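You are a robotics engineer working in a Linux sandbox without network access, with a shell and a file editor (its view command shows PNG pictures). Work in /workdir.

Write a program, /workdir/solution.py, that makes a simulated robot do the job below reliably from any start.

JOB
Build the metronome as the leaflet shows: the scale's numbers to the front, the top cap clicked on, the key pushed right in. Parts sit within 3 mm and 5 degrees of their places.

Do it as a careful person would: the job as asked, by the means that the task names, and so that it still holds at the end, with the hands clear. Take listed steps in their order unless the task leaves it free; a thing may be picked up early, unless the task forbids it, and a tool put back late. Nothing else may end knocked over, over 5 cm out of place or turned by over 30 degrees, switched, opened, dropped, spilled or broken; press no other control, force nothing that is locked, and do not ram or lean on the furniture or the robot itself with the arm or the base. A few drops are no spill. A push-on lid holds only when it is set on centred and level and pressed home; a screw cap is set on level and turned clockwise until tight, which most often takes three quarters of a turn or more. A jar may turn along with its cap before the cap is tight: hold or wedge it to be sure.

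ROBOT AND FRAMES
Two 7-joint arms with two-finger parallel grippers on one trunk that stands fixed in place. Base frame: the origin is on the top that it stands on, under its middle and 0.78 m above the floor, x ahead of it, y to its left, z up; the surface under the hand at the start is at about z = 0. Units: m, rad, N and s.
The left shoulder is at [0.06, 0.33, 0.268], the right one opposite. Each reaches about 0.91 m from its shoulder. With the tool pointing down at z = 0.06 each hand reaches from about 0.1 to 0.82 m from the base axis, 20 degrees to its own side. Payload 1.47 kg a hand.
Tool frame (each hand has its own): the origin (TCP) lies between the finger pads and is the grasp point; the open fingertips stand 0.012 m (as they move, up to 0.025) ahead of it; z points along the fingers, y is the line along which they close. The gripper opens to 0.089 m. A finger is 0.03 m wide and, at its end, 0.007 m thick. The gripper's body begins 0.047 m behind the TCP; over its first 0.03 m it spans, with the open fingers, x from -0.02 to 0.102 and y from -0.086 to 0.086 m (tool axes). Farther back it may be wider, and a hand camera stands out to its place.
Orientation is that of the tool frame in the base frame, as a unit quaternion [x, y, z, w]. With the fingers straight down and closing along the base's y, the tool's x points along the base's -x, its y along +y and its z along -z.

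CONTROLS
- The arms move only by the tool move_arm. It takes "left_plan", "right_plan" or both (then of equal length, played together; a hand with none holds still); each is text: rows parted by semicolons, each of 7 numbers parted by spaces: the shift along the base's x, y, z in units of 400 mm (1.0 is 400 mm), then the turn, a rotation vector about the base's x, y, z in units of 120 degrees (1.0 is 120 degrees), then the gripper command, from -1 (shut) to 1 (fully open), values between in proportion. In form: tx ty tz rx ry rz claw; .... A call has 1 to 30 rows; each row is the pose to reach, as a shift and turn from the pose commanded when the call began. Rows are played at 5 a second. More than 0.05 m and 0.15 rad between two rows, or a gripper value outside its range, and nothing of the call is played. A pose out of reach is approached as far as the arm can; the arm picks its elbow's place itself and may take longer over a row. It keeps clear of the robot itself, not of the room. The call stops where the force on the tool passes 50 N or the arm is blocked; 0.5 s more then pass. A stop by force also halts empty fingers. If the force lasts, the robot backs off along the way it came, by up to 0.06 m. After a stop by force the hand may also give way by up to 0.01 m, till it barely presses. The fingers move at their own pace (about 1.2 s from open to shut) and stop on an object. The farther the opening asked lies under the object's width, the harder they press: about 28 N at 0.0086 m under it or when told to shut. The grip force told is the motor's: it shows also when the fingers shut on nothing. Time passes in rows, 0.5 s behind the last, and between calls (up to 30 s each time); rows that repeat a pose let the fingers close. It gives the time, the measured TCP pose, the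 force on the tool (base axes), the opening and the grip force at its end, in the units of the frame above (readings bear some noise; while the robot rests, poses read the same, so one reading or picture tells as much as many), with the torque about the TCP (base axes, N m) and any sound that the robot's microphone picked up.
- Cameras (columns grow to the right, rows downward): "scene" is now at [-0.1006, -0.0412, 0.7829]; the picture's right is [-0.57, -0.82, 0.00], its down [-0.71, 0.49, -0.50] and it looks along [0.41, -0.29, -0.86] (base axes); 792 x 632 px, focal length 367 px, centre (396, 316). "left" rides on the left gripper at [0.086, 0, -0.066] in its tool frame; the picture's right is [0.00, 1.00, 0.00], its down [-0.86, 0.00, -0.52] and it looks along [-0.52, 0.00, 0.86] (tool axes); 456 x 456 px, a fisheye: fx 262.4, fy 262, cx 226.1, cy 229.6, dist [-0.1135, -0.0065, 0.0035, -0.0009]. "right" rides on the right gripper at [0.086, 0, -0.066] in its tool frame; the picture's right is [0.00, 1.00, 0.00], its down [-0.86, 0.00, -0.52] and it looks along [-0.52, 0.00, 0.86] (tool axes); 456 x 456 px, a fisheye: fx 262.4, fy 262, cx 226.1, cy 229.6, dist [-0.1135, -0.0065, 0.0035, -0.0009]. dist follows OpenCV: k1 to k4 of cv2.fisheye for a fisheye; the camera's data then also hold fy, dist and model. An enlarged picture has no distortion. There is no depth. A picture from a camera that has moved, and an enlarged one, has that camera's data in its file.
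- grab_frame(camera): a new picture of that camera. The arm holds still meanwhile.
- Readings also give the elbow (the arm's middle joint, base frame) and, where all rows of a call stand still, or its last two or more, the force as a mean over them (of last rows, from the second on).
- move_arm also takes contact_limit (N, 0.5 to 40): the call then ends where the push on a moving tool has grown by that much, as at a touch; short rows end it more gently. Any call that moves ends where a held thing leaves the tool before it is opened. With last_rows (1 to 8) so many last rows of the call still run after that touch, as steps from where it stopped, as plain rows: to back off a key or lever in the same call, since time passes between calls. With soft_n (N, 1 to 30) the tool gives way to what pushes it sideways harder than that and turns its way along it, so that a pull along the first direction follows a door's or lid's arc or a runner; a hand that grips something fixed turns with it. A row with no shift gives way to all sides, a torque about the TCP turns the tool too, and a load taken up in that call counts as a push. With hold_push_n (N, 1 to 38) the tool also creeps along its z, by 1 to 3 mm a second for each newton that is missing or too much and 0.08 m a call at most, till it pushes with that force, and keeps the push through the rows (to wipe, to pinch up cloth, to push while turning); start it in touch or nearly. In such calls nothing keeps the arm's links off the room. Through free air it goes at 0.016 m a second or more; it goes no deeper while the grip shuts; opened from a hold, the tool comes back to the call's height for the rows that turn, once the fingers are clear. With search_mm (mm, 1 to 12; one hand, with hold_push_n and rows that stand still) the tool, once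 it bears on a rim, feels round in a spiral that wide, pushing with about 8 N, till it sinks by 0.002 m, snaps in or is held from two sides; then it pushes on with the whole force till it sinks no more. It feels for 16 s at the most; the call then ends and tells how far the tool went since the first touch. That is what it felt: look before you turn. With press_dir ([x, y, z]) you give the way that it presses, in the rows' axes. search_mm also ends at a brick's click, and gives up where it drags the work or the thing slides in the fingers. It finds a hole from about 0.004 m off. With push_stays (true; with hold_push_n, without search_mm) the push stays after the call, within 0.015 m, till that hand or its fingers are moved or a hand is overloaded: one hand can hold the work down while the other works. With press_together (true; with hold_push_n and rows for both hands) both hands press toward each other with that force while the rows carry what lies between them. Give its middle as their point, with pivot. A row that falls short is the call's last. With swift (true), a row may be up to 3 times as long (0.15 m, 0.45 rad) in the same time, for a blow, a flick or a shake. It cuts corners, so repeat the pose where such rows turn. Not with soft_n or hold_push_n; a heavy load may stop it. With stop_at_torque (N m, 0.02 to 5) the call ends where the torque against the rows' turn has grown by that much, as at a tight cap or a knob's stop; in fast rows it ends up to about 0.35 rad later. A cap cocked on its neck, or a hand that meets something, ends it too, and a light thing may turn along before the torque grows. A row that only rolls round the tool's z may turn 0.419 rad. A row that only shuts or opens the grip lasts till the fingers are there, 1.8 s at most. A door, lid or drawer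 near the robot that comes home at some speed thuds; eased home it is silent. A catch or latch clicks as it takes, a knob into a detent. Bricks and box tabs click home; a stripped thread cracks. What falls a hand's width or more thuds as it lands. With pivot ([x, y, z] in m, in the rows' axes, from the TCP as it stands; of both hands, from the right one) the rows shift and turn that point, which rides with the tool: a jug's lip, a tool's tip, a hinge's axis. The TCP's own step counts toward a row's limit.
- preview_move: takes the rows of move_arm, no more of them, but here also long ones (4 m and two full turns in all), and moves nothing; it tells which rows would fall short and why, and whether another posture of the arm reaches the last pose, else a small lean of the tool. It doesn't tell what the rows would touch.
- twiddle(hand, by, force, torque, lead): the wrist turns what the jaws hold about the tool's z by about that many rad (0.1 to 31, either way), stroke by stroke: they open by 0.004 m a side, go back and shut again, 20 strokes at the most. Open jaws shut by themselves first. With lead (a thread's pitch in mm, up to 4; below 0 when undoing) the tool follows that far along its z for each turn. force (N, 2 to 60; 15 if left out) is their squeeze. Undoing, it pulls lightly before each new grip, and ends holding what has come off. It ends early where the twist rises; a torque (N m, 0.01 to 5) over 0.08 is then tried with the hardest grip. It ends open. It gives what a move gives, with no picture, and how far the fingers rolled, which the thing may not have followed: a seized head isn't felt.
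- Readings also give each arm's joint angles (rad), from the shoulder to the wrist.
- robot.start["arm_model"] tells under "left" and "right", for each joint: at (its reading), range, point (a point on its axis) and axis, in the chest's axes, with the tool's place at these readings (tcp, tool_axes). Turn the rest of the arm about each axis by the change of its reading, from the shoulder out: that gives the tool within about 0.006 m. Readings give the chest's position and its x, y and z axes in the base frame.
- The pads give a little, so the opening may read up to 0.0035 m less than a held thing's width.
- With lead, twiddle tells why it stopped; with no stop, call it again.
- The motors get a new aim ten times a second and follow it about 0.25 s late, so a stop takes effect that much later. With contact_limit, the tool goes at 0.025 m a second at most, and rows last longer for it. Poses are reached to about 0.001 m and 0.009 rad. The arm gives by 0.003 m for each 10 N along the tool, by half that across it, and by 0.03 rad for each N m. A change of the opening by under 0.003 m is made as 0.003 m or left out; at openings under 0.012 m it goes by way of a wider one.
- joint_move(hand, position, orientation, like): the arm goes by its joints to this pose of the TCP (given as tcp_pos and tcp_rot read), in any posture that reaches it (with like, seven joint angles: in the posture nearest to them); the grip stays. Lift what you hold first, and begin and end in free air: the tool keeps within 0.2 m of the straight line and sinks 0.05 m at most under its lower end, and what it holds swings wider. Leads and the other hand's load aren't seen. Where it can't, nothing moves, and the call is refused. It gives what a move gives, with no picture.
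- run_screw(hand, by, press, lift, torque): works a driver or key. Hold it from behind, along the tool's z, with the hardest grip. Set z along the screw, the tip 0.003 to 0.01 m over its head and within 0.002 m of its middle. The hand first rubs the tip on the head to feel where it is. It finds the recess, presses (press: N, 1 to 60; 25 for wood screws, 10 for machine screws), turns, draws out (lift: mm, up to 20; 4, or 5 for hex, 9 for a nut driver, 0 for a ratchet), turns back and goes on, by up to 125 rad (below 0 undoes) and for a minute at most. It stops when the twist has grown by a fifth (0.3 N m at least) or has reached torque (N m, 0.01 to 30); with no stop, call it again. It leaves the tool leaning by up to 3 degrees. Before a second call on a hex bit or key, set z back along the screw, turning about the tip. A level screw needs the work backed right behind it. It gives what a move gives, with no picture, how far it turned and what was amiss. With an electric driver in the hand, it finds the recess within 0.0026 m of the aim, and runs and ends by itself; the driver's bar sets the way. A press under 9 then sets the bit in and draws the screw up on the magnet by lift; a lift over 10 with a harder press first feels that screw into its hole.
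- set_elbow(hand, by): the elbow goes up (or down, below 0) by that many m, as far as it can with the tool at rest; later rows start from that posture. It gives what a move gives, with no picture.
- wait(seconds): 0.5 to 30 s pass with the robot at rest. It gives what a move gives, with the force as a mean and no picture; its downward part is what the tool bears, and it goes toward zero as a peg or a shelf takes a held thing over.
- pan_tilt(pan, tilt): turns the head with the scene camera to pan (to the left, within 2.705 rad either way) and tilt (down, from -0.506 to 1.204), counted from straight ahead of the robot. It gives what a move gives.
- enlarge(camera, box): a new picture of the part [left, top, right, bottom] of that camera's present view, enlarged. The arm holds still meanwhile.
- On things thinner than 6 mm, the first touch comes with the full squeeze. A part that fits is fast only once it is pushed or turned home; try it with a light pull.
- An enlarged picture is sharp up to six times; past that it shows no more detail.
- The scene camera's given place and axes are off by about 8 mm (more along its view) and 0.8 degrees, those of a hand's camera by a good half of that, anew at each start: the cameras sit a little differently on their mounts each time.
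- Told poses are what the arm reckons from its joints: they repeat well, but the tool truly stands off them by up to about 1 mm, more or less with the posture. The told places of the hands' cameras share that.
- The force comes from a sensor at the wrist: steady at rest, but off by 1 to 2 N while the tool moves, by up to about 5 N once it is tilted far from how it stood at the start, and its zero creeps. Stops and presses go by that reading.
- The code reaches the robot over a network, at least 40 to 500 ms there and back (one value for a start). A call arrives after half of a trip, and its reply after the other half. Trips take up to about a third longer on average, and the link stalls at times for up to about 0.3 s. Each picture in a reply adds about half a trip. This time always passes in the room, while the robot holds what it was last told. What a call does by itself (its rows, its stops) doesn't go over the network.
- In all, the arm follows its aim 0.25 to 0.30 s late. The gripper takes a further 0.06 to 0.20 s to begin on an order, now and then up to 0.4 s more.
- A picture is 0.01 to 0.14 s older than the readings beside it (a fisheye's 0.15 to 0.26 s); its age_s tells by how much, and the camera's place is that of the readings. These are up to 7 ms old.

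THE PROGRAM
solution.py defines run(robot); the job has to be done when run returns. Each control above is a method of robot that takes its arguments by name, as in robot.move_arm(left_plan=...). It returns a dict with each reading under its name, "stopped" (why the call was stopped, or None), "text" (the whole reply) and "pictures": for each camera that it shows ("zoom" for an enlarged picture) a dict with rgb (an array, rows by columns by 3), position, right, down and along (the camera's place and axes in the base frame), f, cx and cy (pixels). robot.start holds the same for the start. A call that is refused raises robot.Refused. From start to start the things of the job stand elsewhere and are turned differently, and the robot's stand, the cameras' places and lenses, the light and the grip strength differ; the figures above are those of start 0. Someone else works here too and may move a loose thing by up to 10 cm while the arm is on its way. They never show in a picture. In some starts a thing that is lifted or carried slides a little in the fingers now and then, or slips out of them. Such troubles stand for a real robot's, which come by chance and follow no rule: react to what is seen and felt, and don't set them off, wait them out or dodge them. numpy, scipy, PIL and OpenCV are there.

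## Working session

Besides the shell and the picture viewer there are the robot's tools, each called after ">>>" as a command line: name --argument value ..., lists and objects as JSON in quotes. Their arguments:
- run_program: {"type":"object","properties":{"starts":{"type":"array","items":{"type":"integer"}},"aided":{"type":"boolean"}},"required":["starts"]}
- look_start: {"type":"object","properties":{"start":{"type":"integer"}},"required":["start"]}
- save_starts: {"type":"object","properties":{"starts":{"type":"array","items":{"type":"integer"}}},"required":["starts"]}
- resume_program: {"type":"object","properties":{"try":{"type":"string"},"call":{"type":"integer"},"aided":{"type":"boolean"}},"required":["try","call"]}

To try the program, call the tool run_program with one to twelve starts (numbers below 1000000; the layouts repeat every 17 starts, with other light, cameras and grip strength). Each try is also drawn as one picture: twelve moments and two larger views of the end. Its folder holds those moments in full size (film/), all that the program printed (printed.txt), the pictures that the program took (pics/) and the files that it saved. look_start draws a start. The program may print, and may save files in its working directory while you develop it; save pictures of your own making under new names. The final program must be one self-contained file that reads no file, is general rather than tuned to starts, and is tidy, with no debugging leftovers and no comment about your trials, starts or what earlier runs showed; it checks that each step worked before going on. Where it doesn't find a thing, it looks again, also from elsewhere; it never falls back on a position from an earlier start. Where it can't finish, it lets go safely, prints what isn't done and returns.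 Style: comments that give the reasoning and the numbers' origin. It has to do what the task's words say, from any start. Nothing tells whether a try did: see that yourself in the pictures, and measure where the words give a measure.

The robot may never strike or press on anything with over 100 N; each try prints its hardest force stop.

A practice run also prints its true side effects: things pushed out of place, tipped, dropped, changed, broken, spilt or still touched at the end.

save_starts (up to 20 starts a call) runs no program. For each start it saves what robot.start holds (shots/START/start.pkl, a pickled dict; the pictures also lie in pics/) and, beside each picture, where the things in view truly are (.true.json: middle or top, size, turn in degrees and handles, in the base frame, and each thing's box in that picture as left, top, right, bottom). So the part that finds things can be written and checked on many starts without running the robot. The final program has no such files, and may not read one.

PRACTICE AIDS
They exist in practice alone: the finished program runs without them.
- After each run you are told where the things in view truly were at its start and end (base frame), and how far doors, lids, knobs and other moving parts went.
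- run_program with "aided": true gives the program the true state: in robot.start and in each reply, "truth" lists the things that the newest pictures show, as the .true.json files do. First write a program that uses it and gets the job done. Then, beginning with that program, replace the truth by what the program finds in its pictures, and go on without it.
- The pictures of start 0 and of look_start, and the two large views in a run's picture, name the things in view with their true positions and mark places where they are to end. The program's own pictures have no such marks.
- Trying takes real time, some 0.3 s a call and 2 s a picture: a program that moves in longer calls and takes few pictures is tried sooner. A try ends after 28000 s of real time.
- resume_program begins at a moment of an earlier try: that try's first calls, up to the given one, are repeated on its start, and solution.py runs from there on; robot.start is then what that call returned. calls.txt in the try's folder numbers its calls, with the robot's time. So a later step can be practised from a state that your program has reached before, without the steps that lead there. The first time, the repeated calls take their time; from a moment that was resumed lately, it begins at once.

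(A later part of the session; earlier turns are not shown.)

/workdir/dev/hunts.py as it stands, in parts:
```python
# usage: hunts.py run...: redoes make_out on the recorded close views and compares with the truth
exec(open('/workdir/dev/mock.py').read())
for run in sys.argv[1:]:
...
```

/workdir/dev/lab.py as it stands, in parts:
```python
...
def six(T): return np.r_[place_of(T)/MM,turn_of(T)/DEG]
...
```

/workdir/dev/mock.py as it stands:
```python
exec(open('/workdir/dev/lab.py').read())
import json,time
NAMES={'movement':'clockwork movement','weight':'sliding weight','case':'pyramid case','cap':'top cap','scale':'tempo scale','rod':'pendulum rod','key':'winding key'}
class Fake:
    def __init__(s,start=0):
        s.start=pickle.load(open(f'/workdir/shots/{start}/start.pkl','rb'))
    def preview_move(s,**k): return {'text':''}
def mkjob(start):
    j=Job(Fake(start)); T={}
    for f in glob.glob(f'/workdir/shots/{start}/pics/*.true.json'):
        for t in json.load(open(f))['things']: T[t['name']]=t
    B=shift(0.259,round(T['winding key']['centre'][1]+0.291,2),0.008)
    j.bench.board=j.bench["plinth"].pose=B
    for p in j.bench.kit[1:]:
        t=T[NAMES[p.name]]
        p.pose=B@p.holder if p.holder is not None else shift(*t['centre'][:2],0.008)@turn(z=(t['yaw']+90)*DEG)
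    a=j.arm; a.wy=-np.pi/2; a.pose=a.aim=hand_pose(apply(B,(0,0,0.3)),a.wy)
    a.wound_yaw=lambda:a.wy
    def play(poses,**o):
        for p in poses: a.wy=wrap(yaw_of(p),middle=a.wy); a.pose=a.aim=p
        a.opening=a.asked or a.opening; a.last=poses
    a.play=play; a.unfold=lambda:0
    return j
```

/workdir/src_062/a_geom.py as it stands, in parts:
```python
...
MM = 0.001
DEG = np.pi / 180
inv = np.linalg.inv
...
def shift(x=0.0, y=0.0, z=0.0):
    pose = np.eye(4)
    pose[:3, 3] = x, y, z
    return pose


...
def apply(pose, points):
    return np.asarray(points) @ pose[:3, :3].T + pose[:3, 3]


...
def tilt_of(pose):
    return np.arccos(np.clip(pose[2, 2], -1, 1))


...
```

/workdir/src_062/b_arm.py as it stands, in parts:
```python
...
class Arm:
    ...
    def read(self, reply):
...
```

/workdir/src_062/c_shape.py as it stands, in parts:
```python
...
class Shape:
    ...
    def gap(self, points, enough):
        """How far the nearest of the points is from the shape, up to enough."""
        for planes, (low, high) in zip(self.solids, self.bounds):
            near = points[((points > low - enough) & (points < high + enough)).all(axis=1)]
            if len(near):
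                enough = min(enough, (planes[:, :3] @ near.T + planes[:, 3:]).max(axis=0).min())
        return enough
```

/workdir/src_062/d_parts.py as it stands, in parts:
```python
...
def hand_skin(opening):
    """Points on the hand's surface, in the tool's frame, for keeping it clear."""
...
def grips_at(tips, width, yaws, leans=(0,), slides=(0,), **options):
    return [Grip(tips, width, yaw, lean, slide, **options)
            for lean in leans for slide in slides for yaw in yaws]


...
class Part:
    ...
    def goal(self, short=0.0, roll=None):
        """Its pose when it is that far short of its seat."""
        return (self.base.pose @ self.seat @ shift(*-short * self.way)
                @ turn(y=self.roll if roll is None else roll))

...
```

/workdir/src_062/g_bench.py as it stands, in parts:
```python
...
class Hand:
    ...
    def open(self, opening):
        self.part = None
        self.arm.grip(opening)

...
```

View /tmp/m.png

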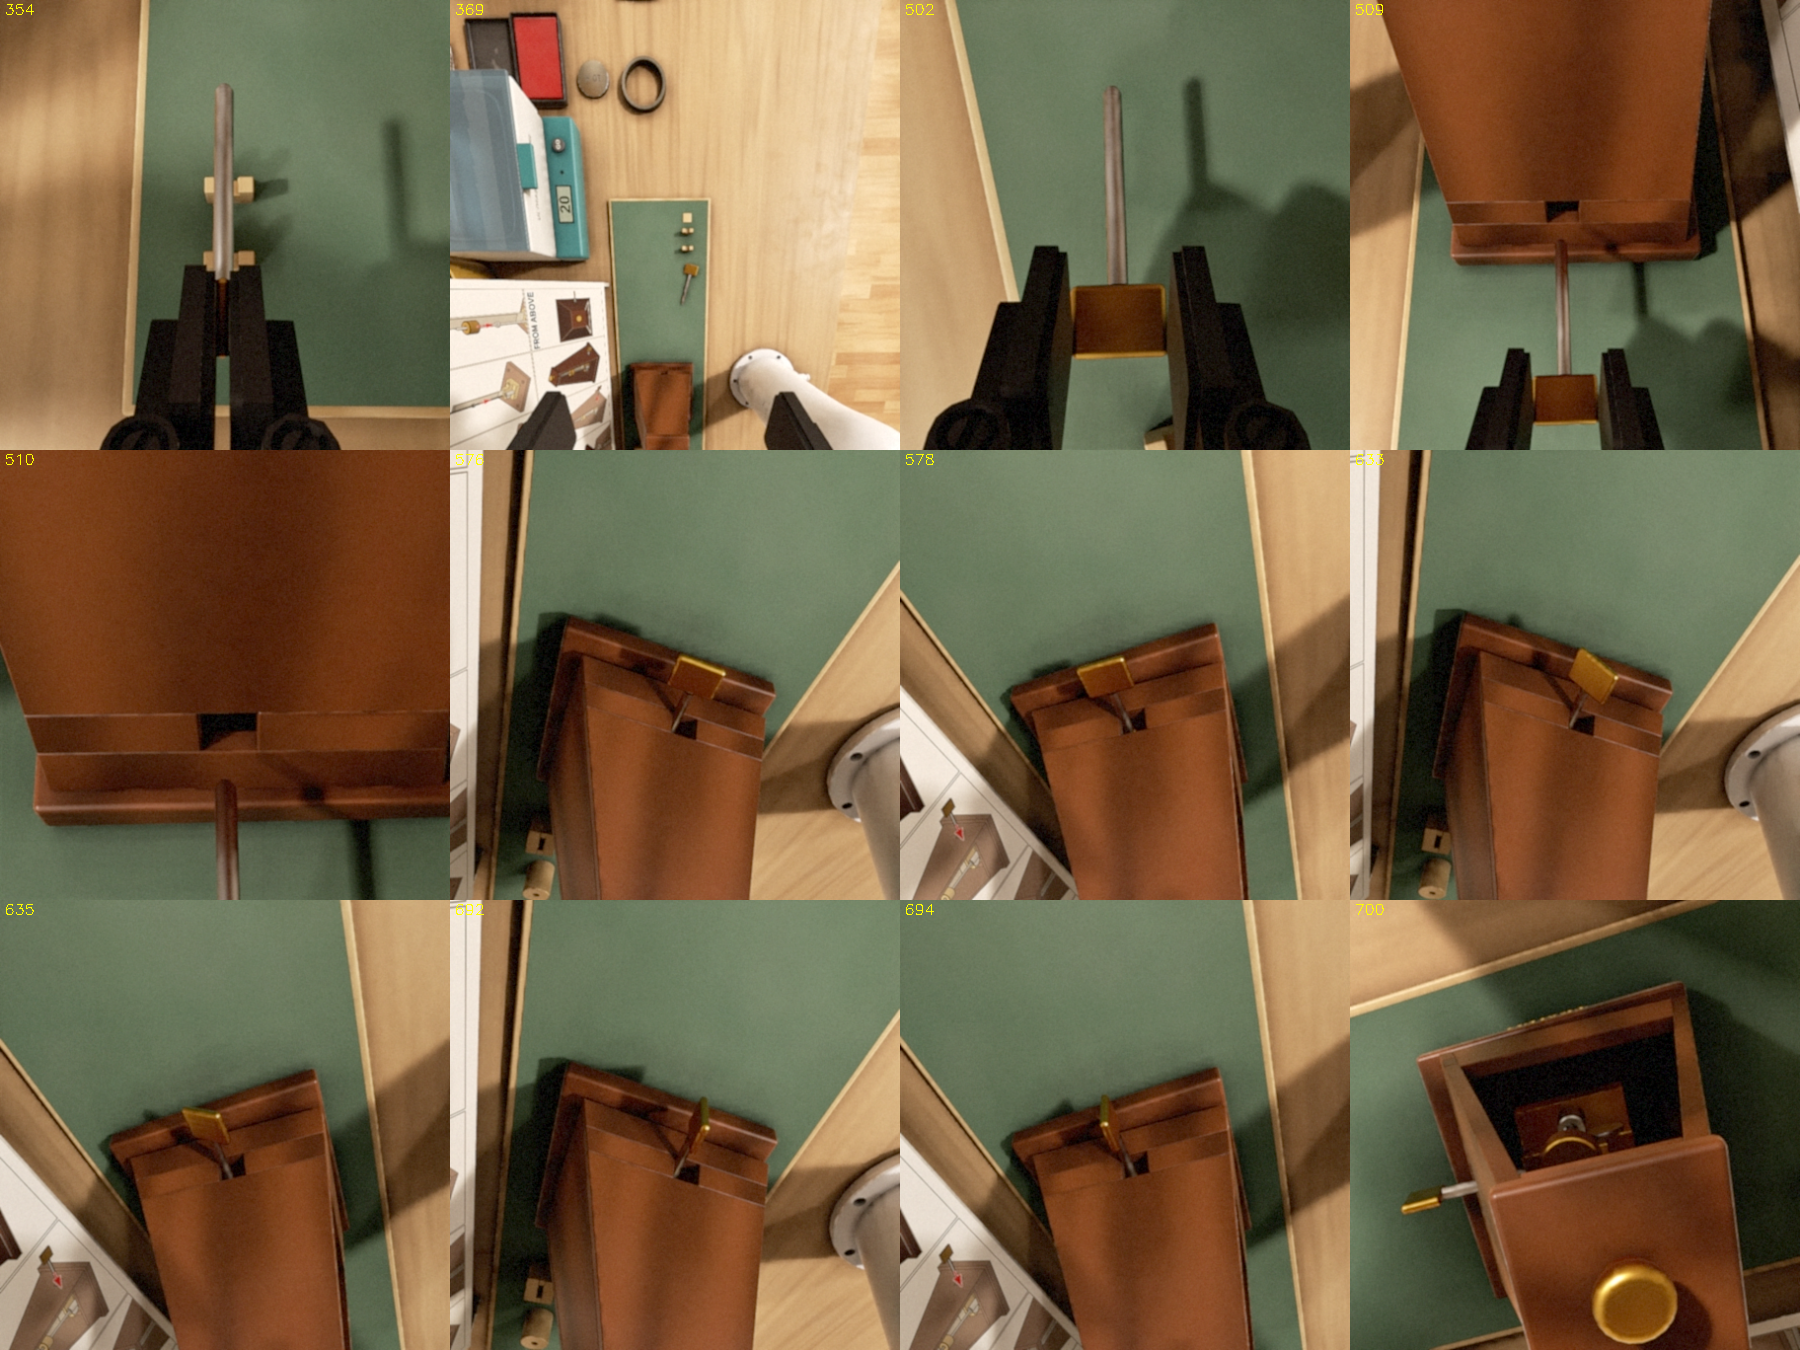

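```bash
cd /workdir && cat > dev/x_peek.py <<'E'
def run(robot):
    s=robot.start
    print({k:s[k] for k in s if k.endswith(('tcp_pos','tcp_rot','_force','elbow','opening','torque'))}, s.get('stopped'))
    seen={}
    for c in ('right','left'):
        for t in robot.grab_frame(camera=c).get('truth') or []:
            seen[t['name']]=t
    for n in ('pyramid case','top cap','metronome plinth','winding key','project board','clockwork movement'):
        if n in seen: print(n,seen[n]['centre'],seen[n].get('yaw'))
E
cp dev/x_peek.py solution.py; cat dev/logger.py | head -60; cat dev/x_replay.py dev/replay.sh; cat src/b_arm.py; sed -n 100,337p src/d_parts.py
```

```text
# ---- development harness (not part of the final program)
import pickle as _pk, traceback as _tb, cv2 as _cv
class _Log:
    def __init__(s,r):
        s._r=r; s.Refused=r.Refused; s.start=r.start; s.log=[]; s._add('start',{},r.start)
    def _add(s,n,k,o):
        o=dict(o); o['pictures']={c:{**p,'rgb':_cv.imencode('.png',p['rgb'])[1]} for c,p in o.get('pictures',{}).items()}
        s.log.append((n,k,o))
    def __getattr__(s,n):
        f=getattr(s._r,n)
        def g(**k):
            try: o=f(**k)
            except s._r.Refused as e:
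                s.log.append((n,k,{'refused':str(e)})); raise
            s._add(n,k,o); return o
        return g
_run=run
def run(robot):
    global _LOG
    _LOG=r=_Log(robot)
    try: _run(r)
    except Exception: _tb.print_exc(file=__import__('sys').stdout)
    finally: _pk.dump(r.log,open('log.pkl','wb'))

def heard(arm):
    import re
    return re.findall(r'heard[^\n;]*',arm.reply['text'])
def _fmt(x):
    if isinstance(x,np.ndarray):
        if x.shape==(4,4): x=np.r_[place_of(x)/MM,turn_of(x)/DEG]
        return '['+' '.join('%.1f'%v for v in x.ravel())+']'
    return '%.2f'%x if isinstance(x,(float,np.floating)) else str(x)
def note(*a):
    open('notes.txt','a').write('%d '%(len(_LOG.log)-1)+' '.join(map(_fmt,a))+'\n')
_fit_pose=fit_pose; _FITS=[]; _look=Camera.look
def _lk(s,*a,**k):
    v=_look(s,*a,**k); v.call=len(_LOG.log)-1; v.opening=[(a.opening,a.pose) for a in s.arms]; return v
Camera.look=_lk
def fit_pose(views,shape,pose,spreads,screens=(),about=None,tries=0):
    r=_fit_pose(views,shape,pose,spreads,screens,about,tries)
    nm=lambda s:getattr(s,'name',None)
    _FITS.append(dict(views=[(v.call,v.tool,v.mount,v.opening) for v in views],shape=nm(shape),pose=pose,spreads=spreads,screens=[(nm(s),p) for s,p in screens],about=about,tries=tries,out=r))
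    _pk.dump(_FITS,open('fits.pkl','wb'))
    return r
for _n in [n for n in list(globals()) if n.endswith('_shape')]:
    def _w(f,n):
        def g(*a):
            s=f(*a); s.name=n[:-6]; return s
        return g
    globals()[_n]=_w(globals()[_n],_n)

class _Replay:
    def __init__(s,r):
        s._r=r; s.Refused=r.Refused; s.L=_pk.load(open('/workdir/runs/%s/log.pkl'%RUN,'rb')); s.i=0; s.start=s._o(); s.skip={}; d=None
        for l in open('/workdir/runs/%s/notes.txt'%RUN):
            if ' DROP ' in l: d=int(l.split()[0])
            elif d and ' stop ' in l: s.skip[d]=int(l.split()[0]); d=None
    def _o(s):
        o=dict(s.L[s.i][2]); o['pictures']={c:{**p,'rgb':_cv.imdecode(p['rgb'],1)} for c,p in o['pictures'].items()}; return o
    def __getattr__(s,n):
        def g(**k):
            if s.i>=UPTO: return getattr(s._r,n)(**k)
            s.i+=1; assert s.L[s.i][0]==n,(s.i,n)
            if s.i in s.skip: s.i=s.skip[s.i]; return dict(s._o(),stopped='the held thing left the tool')
            return s._o()
        return g
_run1=run
def run(robot): _run1(_Replay(robot))
# usage: replay.sh run upto
cd /workdir; sh dev/build.sh; (echo "RUN='$1'; UPTO=$2"; cat dev/x_replay.py) >> solution.py


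# ----------------------------------------------------------------------- arm

FULL_OPENING = 0.089
ROW_SHIFT, ROW_TURN = 0.4, 120 * DEG        # the units of a row


def finger_reach(opening):
    """How far the fingertips stand ahead of the TCP at this opening.

    The fingers swing on 55 mm links, which stand straight at an opening of
    18 mm: that gives the stated 12 mm when open and 25 mm at the most.
    """
    return np.sqrt(0.055 ** 2 - (opening / 2 - 0.009) ** 2) - 0.030


def rows_between(start, goal, step=0.035, swing=0.0):
    """Evenly spaced poses up to goal. swing tells about how far the yaw changes."""
    swing = wrap(yaw_of(goal) - yaw_of(start), middle=swing)
    tip = turn_of(inv(turn(z=swing) @ start) @ goal)
    way = place_of(goal) - place_of(start)
    # A row may turn by 0.15 rad at the most.
    count = int(np.ceil(max(norm(way) / step, (abs(swing) + norm(tip)) / 0.14, 1)))
    return [moved_to(turn(z=swing * share) @ start @ turn(*tip * share),
                     place_of(start) + way * share)
            for share in np.arange(1, count + 1) / count]


class Arm:
    """One arm: turns absolute poses into rows and keeps the last readings."""

    def __init__(self, robot, side):
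        self.robot, self.side = robot, side
        self.model = robot.start["arm_model"][side]
        self.heard = ""
        self.read(robot.start)
        self.aim = self.pose
        self.asked = FULL_OPENING

    def read(self, reply):
        self.reply = reply
        self.heard += reply.get("heard") or ""
        self.pose = shift(*reply[self.side + "_tcp_pos"])
        self.pose[:3, :3] = Rotation.from_quat(reply[self.side + "_tcp_rot"]).as_matrix()
        self.force = np.array(reply[self.side + "_force"])
        self.opening = reply[self.side + "_opening"]
        self.joints = np.array(reply[self.side + "_joint angles"])
        self.elbow = np.array(reply[self.side + "_elbow"])

    def wound_yaw(self):
        """The hand's yaw, counted on past a half turn as the wrist is wound.

        With the last joint at zero the camera faces away from the shoulder.
        """
        outward = place_of(self.pose) - self.model["point"][0]
        middle = np.arctan2(outward[1], outward[0]) + self.model["axis"][6][2] * self.joints[6]
        return wrap(yaw_of(self.aim), middle=middle)

    def play(self, poses, **options):
        """Plays the poses as rows. Returns why they stopped, or None."""
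        poses = list(poses)
        while poses:
            rows, last = [], None
            while poses and len(rows) < 30:
                spin = turn_of(poses[0] @ inv(self.aim))
                if norm(spin) > 2.9:        # a rotation vector flips at a half turn
                    break
                last = poses.pop(0)
                step = place_of(last) - place_of(self.aim)
                row = [*step / ROW_SHIFT, *spin / ROW_TURN, 2 * self.asked / FULL_OPENING - 1]
                rows.append(" ".join("%.6f" % number for number in row))
            try:
                self.read(self.robot.move_arm(**{self.side + "_plan": "; ".join(rows)}, **options))
            except self.robot.Refused as refusal:
                return "refused: %s" % refusal
            # Well past the stated accuracy and the arm's give under the present force.
            slack = 5 * MM + 0.6 * MM * norm(self.force)
            short = ("out of reach" in self.reply["text"]
                     or norm(place_of(last) - place_of(self.pose)) > slack)
            if "lies on the row's line" in (self.reply["stopped"] or ""):
                way = unit(place_of(last) - place_of(self.aim))
                self.aim = shift(*way * (way @ (place_of(self.pose) - place_of(last)))) @ last
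                return self.reply["stopped"]
            if self.reply["stopped"] or short:
                self.aim = self.pose
                return self.reply["stopped"] or "fell short"
            self.aim = last
        return None

    def move(self, goal, step=0.035, rest=0, **options):
        """Goes straight to goal and stays there for rest rows."""
        return self.play(rows_between(self.aim, goal, step) + [goal] * rest, **options)

    def trim(self):
        """In free air, takes the aim half way to the measured pose.

        Rows count from the robot's own aim, which a stop changes by an untold mm or two.
        """
        off = inv(self.aim) @ self.pose
        self.aim = self.aim @ nudge(np.r_[place_of(off), turn_of(off)] / 2)

    def raise_elbow(self):
        with suppress(self.robot.Refused):      # it may be as high as it goes
            self.read(self.robot.set_elbow(hand=self.side, by=0.2))
        note("elbow", self.elbow / MM, self.joints)

    def set_opening(self, opening):
        """Sets the opening that the next rows ask for."""
        self.asked = min(opening, FULL_OPENING)

    def grip(self, opening):
        self.set_opening(opening)
        return self.play([self.aim] * 3)
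    shape = Shape().screen((-30, 30), (-70, 70), (-100, -43))
    half, tip = opening / 2 / MM, finger_reach(opening) / MM
    for side in (-1, 1):
        inner = side * (half - 0.8)
        shape.screen((-16, 16), (inner, side * (half + 8)), (tip - 20, tip + 1))
        shape.screen((-16, 16), (inner, side * (half + 14)), (tip - 45, tip - 6))
        shape.screen((-16, 16), (inner, side * (half + 40)), (-50, tip - 36))
    return shape


@lru_cache(maxsize=64)
def hand_skin(opening):
    """Points on the hand's surface, in the tool's frame, for keeping it clear."""
    half, tip = opening / 2 / MM, finger_reach(opening) / MM
    boxes = [((-26, 26), (-60, 60), (-80, -47), 7),         # body
             ((-37, 37), (-63, 63), (-150, -80), 8),
             ((-58, -33), (-18, 18), (-125, -75), 8),       # cable socket
             ((70, 103), (-17, 17), (-86, -48), 7),         # camera
             ((37, 80), (-6, 6), (-120, -75), 8)]           # its bracket
    for side in (-1, 1):
        boxes += [((-15, 15), (side * half, side * (half + 7)), (tip - 10, tip), 4),
                  ((-15, 15), (side * half, side * (half + 12)), (tip - 36, tip - 10), 5),
                  ((-16, 16), (side * half, side * (half + 24)), (tip - 55, tip - 36), 7),
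                  ((-16, 16), (side * half, side * (half + 43)), (-77, tip - 55), 7)]
    points = [[(42 * np.cos(angle), 42 * np.sin(angle), z)  # wrist
               for angle in np.arange(0, 360, 20) * DEG for z in range(-290, -150, 15)]]
    for *spans, spacing in boxes:
        axes = [np.linspace(a, b, int(np.ceil(abs(b - a) / spacing)) + 1) for a, b in spans]
        grid = np.stack(np.meshgrid(*axes), axis=-1).reshape(-1, 3)
        points.append(grid[(grid[:, :, None] == np.array(spans)).any(axis=(1, 2))])
    return np.vstack(points) * MM


class Grip:
    """A way to hold a part: the tool's pose in its frame, and the width there.

    The fingertips reach to the point tips, with their middle aside of it by
    slide along the tool's x. They open by spare more than the width, and enough
    for a thin part to lean. A makeshift grip only takes the part to a better
    place; a low one goes down to what it lies on; a roll turns the grip about the
    part's y. Lengths in mm, angles in degrees.
    """

    def __init__(self, tips, width, yaw, lean, slide, spare=8, makeshift=False, low=False, roll=0):
        self.width, self.kind = width * MM, (tips, lean, slide)
        self.opening = max(width + spare, 22) * MM
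        self.makeshift, self.low, self.roll, self.rank = makeshift, low, roll * DEG, 0
        self.pose = (turn(y=self.roll) @ hand_pose(np.array(tips) * MM, yaw * DEG, lean * DEG)
                     @ shift(x=slide * MM, z=-finger_reach(self.width)))


def grips_at(tips, width, yaws, leans=(0,), slides=(0,), **options):
    return [Grip(tips, width, yaw, lean, slide, **options)
            for lean in leans for slide in slides for yaw in yaws]


def side_grips(z, past, width, yaws, leans, low=False):
    """Makeshift grips for a part that has fallen over: at height z, so far past its axis.

    A leaning hand reaches a thin part on the mat with the fingers' corners alone.
    """
    return [Grip((side * past * np.cos(yaw * DEG), side * past * np.sin(yaw * DEG), z), width, yaw,
                 side * lean, -15 * side * np.sign(90 - lean) * low, makeshift=True, low=low)
            for lean in leans for side in (-1, 1) for yaw in yaws]


def stick_grips(width, yaws):
    """Side grips on the scale or the rod. The first ones, which lean along it, can stand it up."""
    return [grip for z, leans in ((138, (45, 35, 28, 25)), (120, (45,)), (135, (90,)), (110, (90, 70)),
                                  (65, (90, 70, 110)), (35, (90, 110, 135)), (12, (90, 110, 135, 152)))
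            for past, low in ((6, False), (2, True)) for grip in side_grips(z, past, width, yaws, leans, low)]


def spins(count):
    return headings(np.arange(count) * 360 / count)


def flips(z):
    """No turn, and the half turn end over end at height z."""
    return [np.eye(4), shift(z=2 * z * MM) @ turn(y=np.pi)]


class Part:
    """One part of the kit and what is known of where it is. Lengths in mm, angles in degrees.

    base: the part that it goes on; seat: its place in that part's frame.
    way, depth: the direction in which it goes in, and how far from the mouth.
    nose: its point that meets the mouth first.
    hover: how far off it is lined up, and at what yaw; a stick has room to slide down there.
    grips: the ways to hold it, the surest first.
    play: how its pose may differ from the seat (three shifts, three turns).
    twins: the turns that leave it the same; look_alikes: those that only a close look tells apart.
    rests: the turns about x and y in which it may come to lie after a fall.
    holder: its place on the board, if it comes in a holder; holder_shape: that holder's edges.
    sides: the two yaws from which it is checked.
    """

    def __init__(self, name, shape, base=None, seat=(0, 0, 0), depth=0, grips=(),
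                 hover=(0, 0, 10, 0), way=(0, 0, -1), nose=(0, 0, 0), play=(1.5, 1.5, 0.3, 0.2, 0.2, 1),
                 twins=spins(1), look_alikes=spins(1), rests=((0, 0),), holder=None, holder_shape=None,
                 sides=(-115, 120)):
        self.name, self.shape, self.base = name, shape, base
        self.seat = shift(*np.array(seat) * MM)
        self.way, self.depth = np.array(way), depth * MM
        self.nose, self.hover = np.array(nose) * MM, shift(*np.array(hover[:3]) * MM) @ turn(z=hover[3] * DEG)
        self.slim = name in ("scale", "rod", "weight")      # measured from the side as well
        # The scale's long straight edges find more of their like by chance than those of other parts.
        self.chance = 0.1 if name == "scale" else 0.0
        self.grips, self.play, self.sides = grips, play, sides
        for index, grip in enumerate(grips):
            grip.rank = np.log1p(sum(other.kind != grip.kind for other in grips[:index]))
        self.twins, self.look_alikes = twins, look_alikes
        self.holder, self.holder_shape = holder and shift(*np.array(holder) * MM), holder_shape
        self.middle = (shape.corners.min(axis=0) + shape.corners.max(axis=0)) / 2
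        self.size = np.ptp(shape.corners, axis=0).max()
        self.length = self.size * np.eye(3)[np.ptp(shape.corners, axis=0).argmax()]     # as a vector
        self.rests = [self.resting(turn(x * DEG, y * DEG)) for x, y in rests]
        self.pose = None
        self.last_held = None   # its pose before it slipped or was laid down
        self.astray = False     # whether it lies otherwise than upright on the mat, in its holder or its seat
        self.tumbled = False    # whether it ever did
        self.roll = 0.0         # how far it is turned on its seat: the key may go in with its wing flat
        self.doubts = 0         # grow when a close look or the fingers do not find it
        self.dead_ends = []     # where it was sought in vain since the fingers last touched it
        self.fitted, self.tries, self.presses = base is None, 0, 0

    def resting(self, spin):
        """Its pose when it lies turned like that on a level surface, with its middle over the origin."""
        return shift(*-apply(spin, self.middle)[:2], -apply(spin, self.shape.corners)[:, 2].min()) @ spin

    def nearest_rest(self, pose, floor):
        """The rest on a floor of that height that is least turned from the pose."""
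        up = max((pose[:3, :3] @ (rest @ twin)[2, :3] for rest in self.rests for twin in self.twins),
                 key=lambda up: up[2])
        spin = turn(*unit(np.cross(up, (0, 0, 1))) * np.arccos(min(up[2], 1))) @ moved_to(pose, (0, 0, 0))
        return shift(*apply(pose, self.middle)[:2], floor) @ self.resting(spin)

    def stances(self):
        """All its rests at all headings, in steps that move its ends by 2.5 mm."""
        return [heading @ rest for rest in self.rests for heading in spins(max(int(1.25 * self.size / MM), 36))]

    def goal(self, short=0.0, roll=None):
        """Its pose when it is that far short of its seat."""
        return (self.base.pose @ self.seat @ shift(*-short * self.way)
                @ turn(y=self.roll if roll is None else roll))

    def next_roll(self):
        """How far the seated key is still turned after the hand's next stroke."""
        return min(self.roll + MOST_ROLL, 0.0)

    def ideal(self):
        """Its pose on the plinth, if no seat under it had any play."""
        return self.base.ideal() @ self.seat if self.base else self.pose

    def corners(self):
        return apply(self.pose, self.shape.corners)

    def off_centre(self):
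        """How far its middle is to the back and to the left of the ideal."""
        return (apply(inv(self.ideal()) @ self.pose, self.middle) - self.middle)[:2]

    def left_to_go(self):
        return (self.nose - apply(inv(self.goal()) @ self.pose, self.nose)) @ self.way

    def misfit(self, point):
        """How far the part is off its seat: the distance at a point of it, and the angle."""
        off = inv(self.goal()) @ self.pose
        return norm(apply(off, point) - point), min(norm(turn_of(off @ twin)) for twin in self.twins)

    def at_seat(self):
        """Whether it is past the mouth of its seat, so that it only needs pressing or setting right."""
        distance, angle = self.misfit(self.nose)
        return distance < np.clip(self.depth - 4 * MM, 3 * MM, 12 * MM) and angle < 10 * DEG

    def in_place(self):
        """The job's 3 mm and 5 degrees, less the error of measuring them."""
        distance, angle = self.misfit(self.nose if self.name == "rod" else self.middle)
        if self.name == "key":              # its hole holds it sideways
            distance = self.left_to_go()
        return distance < 2.6 * MM and angle < 4.5 * DEG and not self.roll


def make_kit():
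    """The parts in the leaflet's order."""
    plinth = Part("plinth", plinth_shape())
    movement = Part(
        "movement", movement_shape(), plinth, seat=(-2, 0, 16), depth=14, nose=(16, 0, 0),
        rests=((0, 0), (90, 0), (-90, 0), (0, -93), (0, 128)),
        grips=grips_at((-2, 0, 9), 48, (0, 180), (-6, 6, -15, 15, -25, 25))
        + grips_at((-9, 0, 20), 30, (-90, 90), (0, -6, -12, 12))
        + grips_at((-2, 0, 31), 26, (0, 180), (0, -6, 6), (0, -7, 7))
        + grips_at((0, 0, 6), 52, (-90, 90), (0, -6, -12, 12), (0, -9, 9))
        + side_grips(7, -5, 52, (-90, 90), (70, 85)) + side_grips(9, -3, 48, (0, 180), (70, 85)))
    scale = Part(
        "scale", scale_shape(), movement, seat=(-2, 0, 28), depth=12, hover=(18, 0, 22, -45),
        play=(1.5, 1.5, 0.3, 2, 2, 2), rests=((0, 90), (90, 0)),
        holder=(47, 134.5, 0), holder_shape=slot_shape(),
        grips=grips_at((0, 0, 112), 4, (-90, 90), spare=28) + grips_at((0, 0, 125), 18, (0,), slides=(9,))
        + stick_grips(18, (0, 180)) + stick_grips(4, (-90, 90)))
    rod = Part(
        "rod", rod_shape(), movement, seat=(-18, 0, 14), depth=26, hover=(0, 22, 10, 0),
        play=(0.8, 0.8, 0.3, 2, 2, 0), twins=spins(24), look_alikes=flips(77.5), rests=((0, 90),),
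        holder=(41.5, 204.6, 0), holder_shape=socket_shape(),
        grips=grips_at((0, 0, 114), 4.5, (0,), slides=(-7, -10)) + stick_grips(4.5, (0,)))
    weight = Part(
        "weight", weight_shape(), rod, seat=(0, 0, 89), depth=66, hover=(0, 0, 25, 0),
        twins=[flip @ spin for flip in flips(8) for spin in spins(24)], rests=((0, 0), (0, 90)),
        grips=grips_at((0, 0, 8), 21, (0,), (0, 8, 16), (-7,))
        + grips_at((0, 0, 10), 21, (0,), (0, -15, 15, -30, 30), (0, -7, 7))
        + grips_at((0, 0, 12.3), 21, (0,), spare=3.5, makeshift=True)
        + grips_at((0, 0, 14), 21, (0,), (-45, 45), makeshift=True) + side_grips(12, 3, 21, (0,), (75,)))
    case = Part(
        "case", case_shape(), plinth, seat=(0, 0, 16), depth=5, hover=(0, 0, 183, 0),
        play=(2, 2, 0.3, 0.2, 0.2, 2),
        grips=grips_at((-7, 0, 163), 55, (0, 180), (0, -10, 10)))
    cap = Part(
        "cap", cap_shape(), case, seat=(-13, 0, 181), depth=3, hover=(0, 0, 25, 0),
        twins=spins(2), rests=((0, 0), (0, 140), (0, 180)),
        grips=grips_at((0, 0, 13), 18, range(-180, 180, 15))
        + grips_at((0, 0, 17), 18, range(-180, 180, 15), (-20, 20))
        + side_grips(9, 3, 52, (0, 90), (90, 100)) + side_grips(12, 3, 52, (0, 90), (140, 160, 180)))
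    key = Part(
        "key", key_shape(), plinth, seat=(-4.2, -43, 39), depth=16, hover=(0, -40, 0, 0),
        way=(0, 1, 0), nose=(0, 36, 0), play=(1.5, 3, 0.5, 1, 5, 2), sides=(-70, -130),
        twins=[np.eye(4), turn(y=np.pi)], rests=((0, -90), (-10, 0)), holder=(-48.6, -290.6, 14),
        grips=grips_at((0, -25, 1), 4, (90,), (45, 50))
        + grips_at((0, -32, -2), 24, (90,), (45,), (15,), low=True, roll=90)
        + grips_at((0, -27, -2), 24, (-90, 90), (0,), (0, -10, 10), makeshift=True, low=True, roll=90)
        + grips_at((0, -27, 2), 4, (-90, 90), makeshift=True)
        + [grip for roll in (90, 0) for grip in grips_at(
            (0, 18, -2.5), 5, (-90, 90), (0,), (-18, 0, 18), makeshift=True, low=True, roll=roll)])
    return [plinth, movement, scale, rod, weight, case, cap, key]


BOARD_TOP = 8 * MM
BOARD_HALF = (87.5 * MM, 350 * MM)
PLINTH_TOP, PLINTH_HALF = 16 * MM, 60 * MM
MOST_ROLL = 35 * DEG    # of the hand about the seated key, between the leaflet and the arm's column
```

>>> resume_program --try "063_start3007" --call 509 --aided true

```text
start 3007: the program ran to its end; ended at 1225 s after 2 calls; force stops 0; side effects: met plinth is still touched; picture: runs/064_start3007/film.png
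truly, at the start (base frame, m): clockwork movement middle [0.258, -0.047, 0.028], turned -159.0 degrees; tempo scale middle [0.309, -0.175, 0.083], turned -90.0 degrees; pendulum rod middle [0.302, -0.103, 0.086], turned -90.0 degrees; sliding weight middle [0.264, -0.199, 0.016], turned -72.0 degrees; pyramid case middle [0.265, -0.463, 0.1], turned 80.0 degrees; winding key middle [0.212, -0.601, 0.022], turned -90.0 degrees; top cap middle [0.297, -0.595, 0.022], turned -90.0 degrees; mug middle [0.588, -0.119, 0.588], turned -95.0 degrees; desk calculator seven button middle [0.546, -0.265, 0.561], slid to -0.0 (shut 0.0, open 0.003); desk calculator eight button middle [0.572, -0.26, 0.561], slid to -0.0 (shut 0.0, open 0.003); desk calculator four button middle [0.551, -0.29, 0.561], slid to -0.0 (shut 0.0, open 0.003); desk calculator nine button middle [0.597, -0.255, 0.561], slid to -0.0 (shut 0.0, open 0.003); desk calculator middle [0.588, -0.275, 0.549], turned 11.0 degrees; desk calculator five button middle [0.577, -0.285, 0.561], slid to -0.0 (shut 0.0, open 0.003); bench lamp middle [0.501, 0.01, 0.228], turned -90.0 degrees; desk calculator divide button middle [0.623, -0.25, 0.561], slid to -0.0 (shut 0.0, open 0.003)
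truly, at the end (base frame, m): clockwork movement middle [0.257, -0.306, 0.044], turned -91.0 degrees; tempo scale middle [0.255, -0.305, 0.127], turned -91.0 degrees; pendulum rod middle [0.238, -0.308, 0.115], turned -128.0 degrees; sliding weight middle [0.238, -0.308, 0.135], turned 95.0 degrees; pyramid case middle [0.257, -0.297, 0.119], turned -93.0 degrees; winding key middle [0.254, -0.35, 0.048], turned -91.0 degrees; top cap middle [0.244, -0.292, 0.221], turned -93.0 degrees; metronome plinth middle [0.259, -0.306, 0.023], turned -91.0 degrees; project board middle [0.259, -0.309, 0.019], turned -90.0 degrees; leaflet middle [0.45, -0.31, 0.154], turned -90.0 degrees; charging pad middle [0.46, -0.18, 0.007], turned -90.0 degrees; ultrasonic cleaner middle [0.478, -0.66, 0.06], turned -90.0 degrees; ultrasonic cleaner lid middle [0.497, -0.66, 0.124], turned to -0.0 degrees (shut 0.0, open 100.0); bench lamp middle [0.501, 0.01, 0.228], turned -90.0 degrees; silver bangle middle [0.28, -0.82, 0.006], turned 0.0 degrees
truly, parts that move: desk calculator seven button slides from 0 (shut) to 3 (open) mm: -0 at the start, -0 to -0 on the way, -0 at the end; desk calculator eight button slides from 0 (shut) to 3 (open) mm: -0 at the start, -0 to -0 on the way, -0 at the end; desk calculator four button slides from 0 (shut) to 3 (open) mm: -0 at the start, -0 to -0 on the way, -0 at the end; desk calculator nine button slides from 0 (shut) to 3 (open) mm: -0 at the start, -0 to -0 on the way, -0 at the end; desk calculator five button slides from 0 (shut) to 3 (open) mm: -0 at the start, -0 to -0 on the way, -0 at the end; desk calculator divide button slides from 0 (shut) to 3 (open) mm: -0 at the start, -0 to -0 on the way, -0 at the end; ultrasonic cleaner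 start button slides from 0 (shut) to 3 (open) mm: -0 at the start, -0 to -0 on the way, -0 at the end; ultrasonic cleaner lid turns from 0 (shut) to 100 (open) degrees: -0 at the start, -0 to -0 on the way, -0 at the end
{'left_tcp_pos': [0.2592, -0.2284, 0.0346], 'left_tcp_rot': [0.002, 0.954, -0.301, 0.0], 'left_force': [0.4, 2.1, 0.8], 'left_wrist_torque': [0.12, -0.07, 0.0], 'left_opening': 0.0, 'left_grip_force': 21.1, 'left_elbow': [0.2071, 0.179, 0.4778], 'right_tcp_pos': [0.2518, -0.3789, 0.0745], 'right_tcp_rot': [0.674, 0.656, 0.242, -0.237], 'right_force': [-0.4, 0.4, 1.9], 'right_wrist_torque': [-0.25, -0.04, -0.05], 'right_opening': 0.0319, 'right_grip_force': 0.1, 'right_elbow': [0.018, -0.3407, 0.5629]} None
pyramid case [0.257, -0.297, 0.119] -93.0
metronome plinth [0.259, -0.306, 0.023] -91.0
winding key [0.254, -0.35, 0.048] -91.0
project board [0.259, -0.309, 0.019] -90.0
clockwork movement [0.257, -0.306, 0.044] -91.0
```

```bash
cd /workdir && cat > /tmp/t2.py <<'E'
exec(open('/workdir/dev/mock.py').read())
j=mkjob(0); b=j.bench
for p in b.kit[1:-1]: p.pose=p.goal(); p.fitted=True
k=b['key']
def clr(tool,w): return b.gap(apply(tool,hand_skin(w)),0.05,k,b['plinth'])/MM
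def cam(tool,w):
    s=hand_skin(w); s=s[s[:,2]<-0.045]
    return b['case'].shape.gap(apply(inv(b['case'].pose)@tool,s),0.05)/MM
for g in k.grips[:3]+grips_at((0,-32,-2),24,(90,),(40,50,55,60),(15,),low=True,roll=90):
    t=k.goal(roll=-g.roll)@g.pose; print(g.kind,six(t),clr(t,g.width),cam(t,g.width))
for d in sorted(glob.glob('/workdir/runs/0[45]*/log.pkl')):
    L=pickle.load(open(d,'rb')); ys=[l.split() for l in open(d.replace('log.pkl','notes.txt'))] if os.path.exists(d.replace('log.pkl','notes.txt')) else []
    bd=[y for y in ys if y[1:2]==['board']]; ks=[int(y[0]) for y in ys if y[1:3]==['==','key']]
    if not bd or not ks: continue
    dy=float(bd[0][3])*MM-b.board[1,3]; R=[]
    for i,(n,kw,o) in enumerate(L):
        if i>ks[0] and 'right_tcp_pos' in o and o['right_tcp_pos'][2]<0.1:
            T=shift(*o['right_tcp_pos']); T[:3,:3]=Rotation.from_quat(o['right_tcp_rot']).as_matrix(); T[1,3]-=dy
            R.append((round(cam(T,0.024),1),round(180-tilt_of(T)/DEG,1),o['right_opening'],i))
    print(d.split('/')[3],min(R))
E
python /tmp/t2.py; sed -n 24,100p src/d_parts.py
```

```text
((0, -25, 1), 45, 0) [ 254.8  -395.36   65.36 -100.84 -100.84  -41.77] 8.917976196954294 16.406208942900367
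((0, -25, 1), 50, 0) [ 254.8  -396.81   63.78  -97.52  -97.52  -45.48] 10.012452859054923 27.391044497000088
((0, -32, -2), 45, 15) [ 254.8  -392.01   73.23 -100.84 -100.84  -41.77] 6.582420493908635 14.367235646630261
((0, -32, -2), 40, 15) [ 254.8  -389.53   73.73 -104.09 -104.09  -37.89] 2.3445650883169162 2.3445650883168954
((0, -32, -2), 50, 15) [ 254.8  -394.45   72.51  -97.52  -97.52  -45.48] 8.771373818109913 26.464020795079723
((0, -32, -2), 55, 15) [ 254.8  -396.81   71.58  -94.15  -94.15  -49.01] 11.077029619836052 38.542856694446954
((0, -32, -2), 60, 15) [ 254.8  -399.08   70.45  -90.73  -90.73  -52.38] 13.481840466242796 50.0
046_start147 (np.float64(13.1), np.float64(44.2), 0.0042, 270)
046_start232 (np.float64(11.8), np.float64(44.0), 0.004, 366)
046_start261 (np.float64(13.7), np.float64(44.4), 0.0039, 316)
046_start266 (np.float64(13.6), np.float64(44.4), 0.0041, 323)
046_start326 (np.float64(13.9), np.float64(44.2), 0.0041, 265)
046_start37 (np.float64(13.9), np.float64(44.2), 0.004, 358)
046_start419 (np.float64(12.2), np.float64(43.8), 0.004, 308)
046_start572 (np.float64(14.2), np.float64(44.4), 0.0038, 293)
048_start1001 (np.float64(14.4), np.float64(44.8), 0.0042, 293)
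048_start1004 (np.float64(14.2), np.float64(44.1), 0.004, 282)
048_start1012 (np.float64(13.9), np.float64(43.9), 0.0041, 279)
048_start1013 (np.float64(13.0), np.float64(44.4), 0.022, 342)
048_start1014 (np.float64(15.5), np.float64(44.9), 0.0041, 285)
048_start1015 (np.float64(12.0), np.float64(43.8), 0.0042, 310)
048_start1016 (np.float64(12.1), np.float64(43.6), 0.004, 295)
049_start1001 (np.float64(41.4), np.float64(0.3), 0.0053, 356)
049_start1010 (np.float64(13.4), np.float64(45.2), 0.0039, 538)
049_start1023 (np.float64(-2.3), np.float64(39.3), 0.0241, 693)
049_start1031 (np.float64(1.4), np.float64(39.5), 0.0241, 483)
049_start1048 (np.float64(3.1), np.float64(40.6), 0.0241, 421)
050_start1001 (np.float64(0.2), np.float64(39.8), 0.0239, 338)
050_start1004 (np.float64(12.0), np.float64(43.7), 0.004, 334)
050_start1010 (np.float64(10.7), np.float64(44.3), 0.0039, 647)
050_start1023 (np.float64(0.2), np.float64(39.8), 0.0241, 334)
050_start1031 (np.float64(0.8), np.float64(39.7), 0.0241, 421)
050_start1048 (np.float64(14.7), np.float64(44.5), 0.004, 312)
052_start2010 (np.float64(18.5), np.float64(47.4), 0.0039, 310)
052_start2013 (np.float64(23.5), np.float64(48.1), 0.004, 334)
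    shape.ring((16, -16, 13.9), 3.5).ring((16, 16, 13.9), 3.5)
    shape.ring((-18, 0, 39.7), 6).ring((-18, 0, 39.7), 2.6)
    return shape.barrel((-18, 0, 14), (-18, 0, 39.5), 6)


def scale_shape():
    return Shape().block((-1.9, 1.9), (-8.9, 8.9), (0.1, 149.9), with_foot=True)


def rod_shape():
    shape = Shape(1.0).barrel((0, 0, 0), (0, 0, 85), 2.2).barrel((0, 0, 89), (0, 0, 153), 2.2)
    shape.barrel((0, 0, 85), (0, 0, 89), 5).ring((0, 0, 85.1), 5).ring((0, 0, 89), 5)
    return shape.ring((0, 0, 155), 1).ring((0, 0, 2), 2.2)


def weight_shape():
    shape = Shape().barrel((0, 0, 0), (0, 0, 16), 10.4)
    return shape.ring((0, 0, 16), 10.3).ring((0, 0, 15.9), 2.9).ring((0, 0, 0), 10.3)


def case_shape():
    foot, top = rectangle((-54, 54), (-54, 54), 0), rectangle((-37.3, 11.3), (-24, 24), 184)
    shape = Shape(4.0).frustum(foot, top, with_foot=True)
    shape.loop(rectangle((-31.3, 5.3), (-18.1, 18.1), 184))
    shape.loop([(-50.8, 42.2, 36), (-50.8, -42.2, 36), (-38.1, -19.3, 176), (-38.1, 19.3, 176)])
    return shape.loop([(-11, -49.2, 30), (3, -49.2, 30), (3, -51.4, 16), (-11, -51.4, 16)])


def cap_shape():
    shape = Shape().block((-26, 26), (-25.7, 25.7), (3.6, 10.2), with_foot=True)
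    shape.block((-17.6, 17.6), (-17.6, 17.6), (3.4, 0))
    shape.screen((-4.5, 4.5), (-4.5, 4.5), (10.2, 27))
    return shape.ring((0, 0, 24.5), 8.7).barrel((0, 0, 20), (0, 0, 24.5), 8.7)


def key_shape():
    shape = Shape().block((-1.8, 1.8), (-36, -19), (-11.8, 11.8), with_foot=True)
    return shape.barrel((0, -19, 0), (0, 34, 0), 2.5).line((-1, 36, 0), (1, 36, 0))


def slot_shape():
    """The scale's holder."""
    return Shape().block((-11.3, 11.3), (-16, 16), (0, 20)).loop(rectangle((-2.5, 2.5), (-9.7, 9.7), 20))


def socket_shape():
    """The rod's holder."""
    return Shape().barrel((0, 0, 0), (0, 0, 30), 11).ring((0, 0, 30), 10.9).ring((0, 0, 29.9), 3)


def fittings_shape():
    """What is fixed on the board besides the plinth: the parts' holders."""
    shape = Shape().screen((36, 58), (118.6, 150.6), (0, 20))
    shape.barrel((41, 204, 0), (41, 204, 31), 11)
    for x in (-54.3, -41.7):
        for y in (-295.5, -267.5):
            shape.screen((x - 3, x + 3), (y - 3, y + 3), (0, 15))
    return shape


def surroundings_shape():
    """Where the hand may not go, in the board's frame."""
    # The leaflet leans back from just behind the board.
    shape = Shape().solid(rectangle((90, 300), (-215, 215), -8) + rectangle((90, 300), (-215, 215), 48)
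                          + rectangle((280, 300), (-215, 215), 305))
    # Other gear stands behind the board, closest at its right end, and under a shelf.
    shape.screen((125, 500), (-700, -215), (-8, 125)).screen((200, 500), (215, 700), (-8, 125))
    shape.screen((235, 500), (-700, 700), (-8, 800))
    # The left hand watches from high off the board's left end.
    shape.screen((-130, 80), (470, 800), (400, 800))
    # A lamp's shade hangs over the board's left end.
    return shape.barrel((131, 320, 295), (131, 320, 460), 78)


def hand_shape(opening):
    """What the gripper hides of a picture, in the tool's frame."""
    shape = Shape().screen((-30, 30), (-70, 70), (-100, -43))
```

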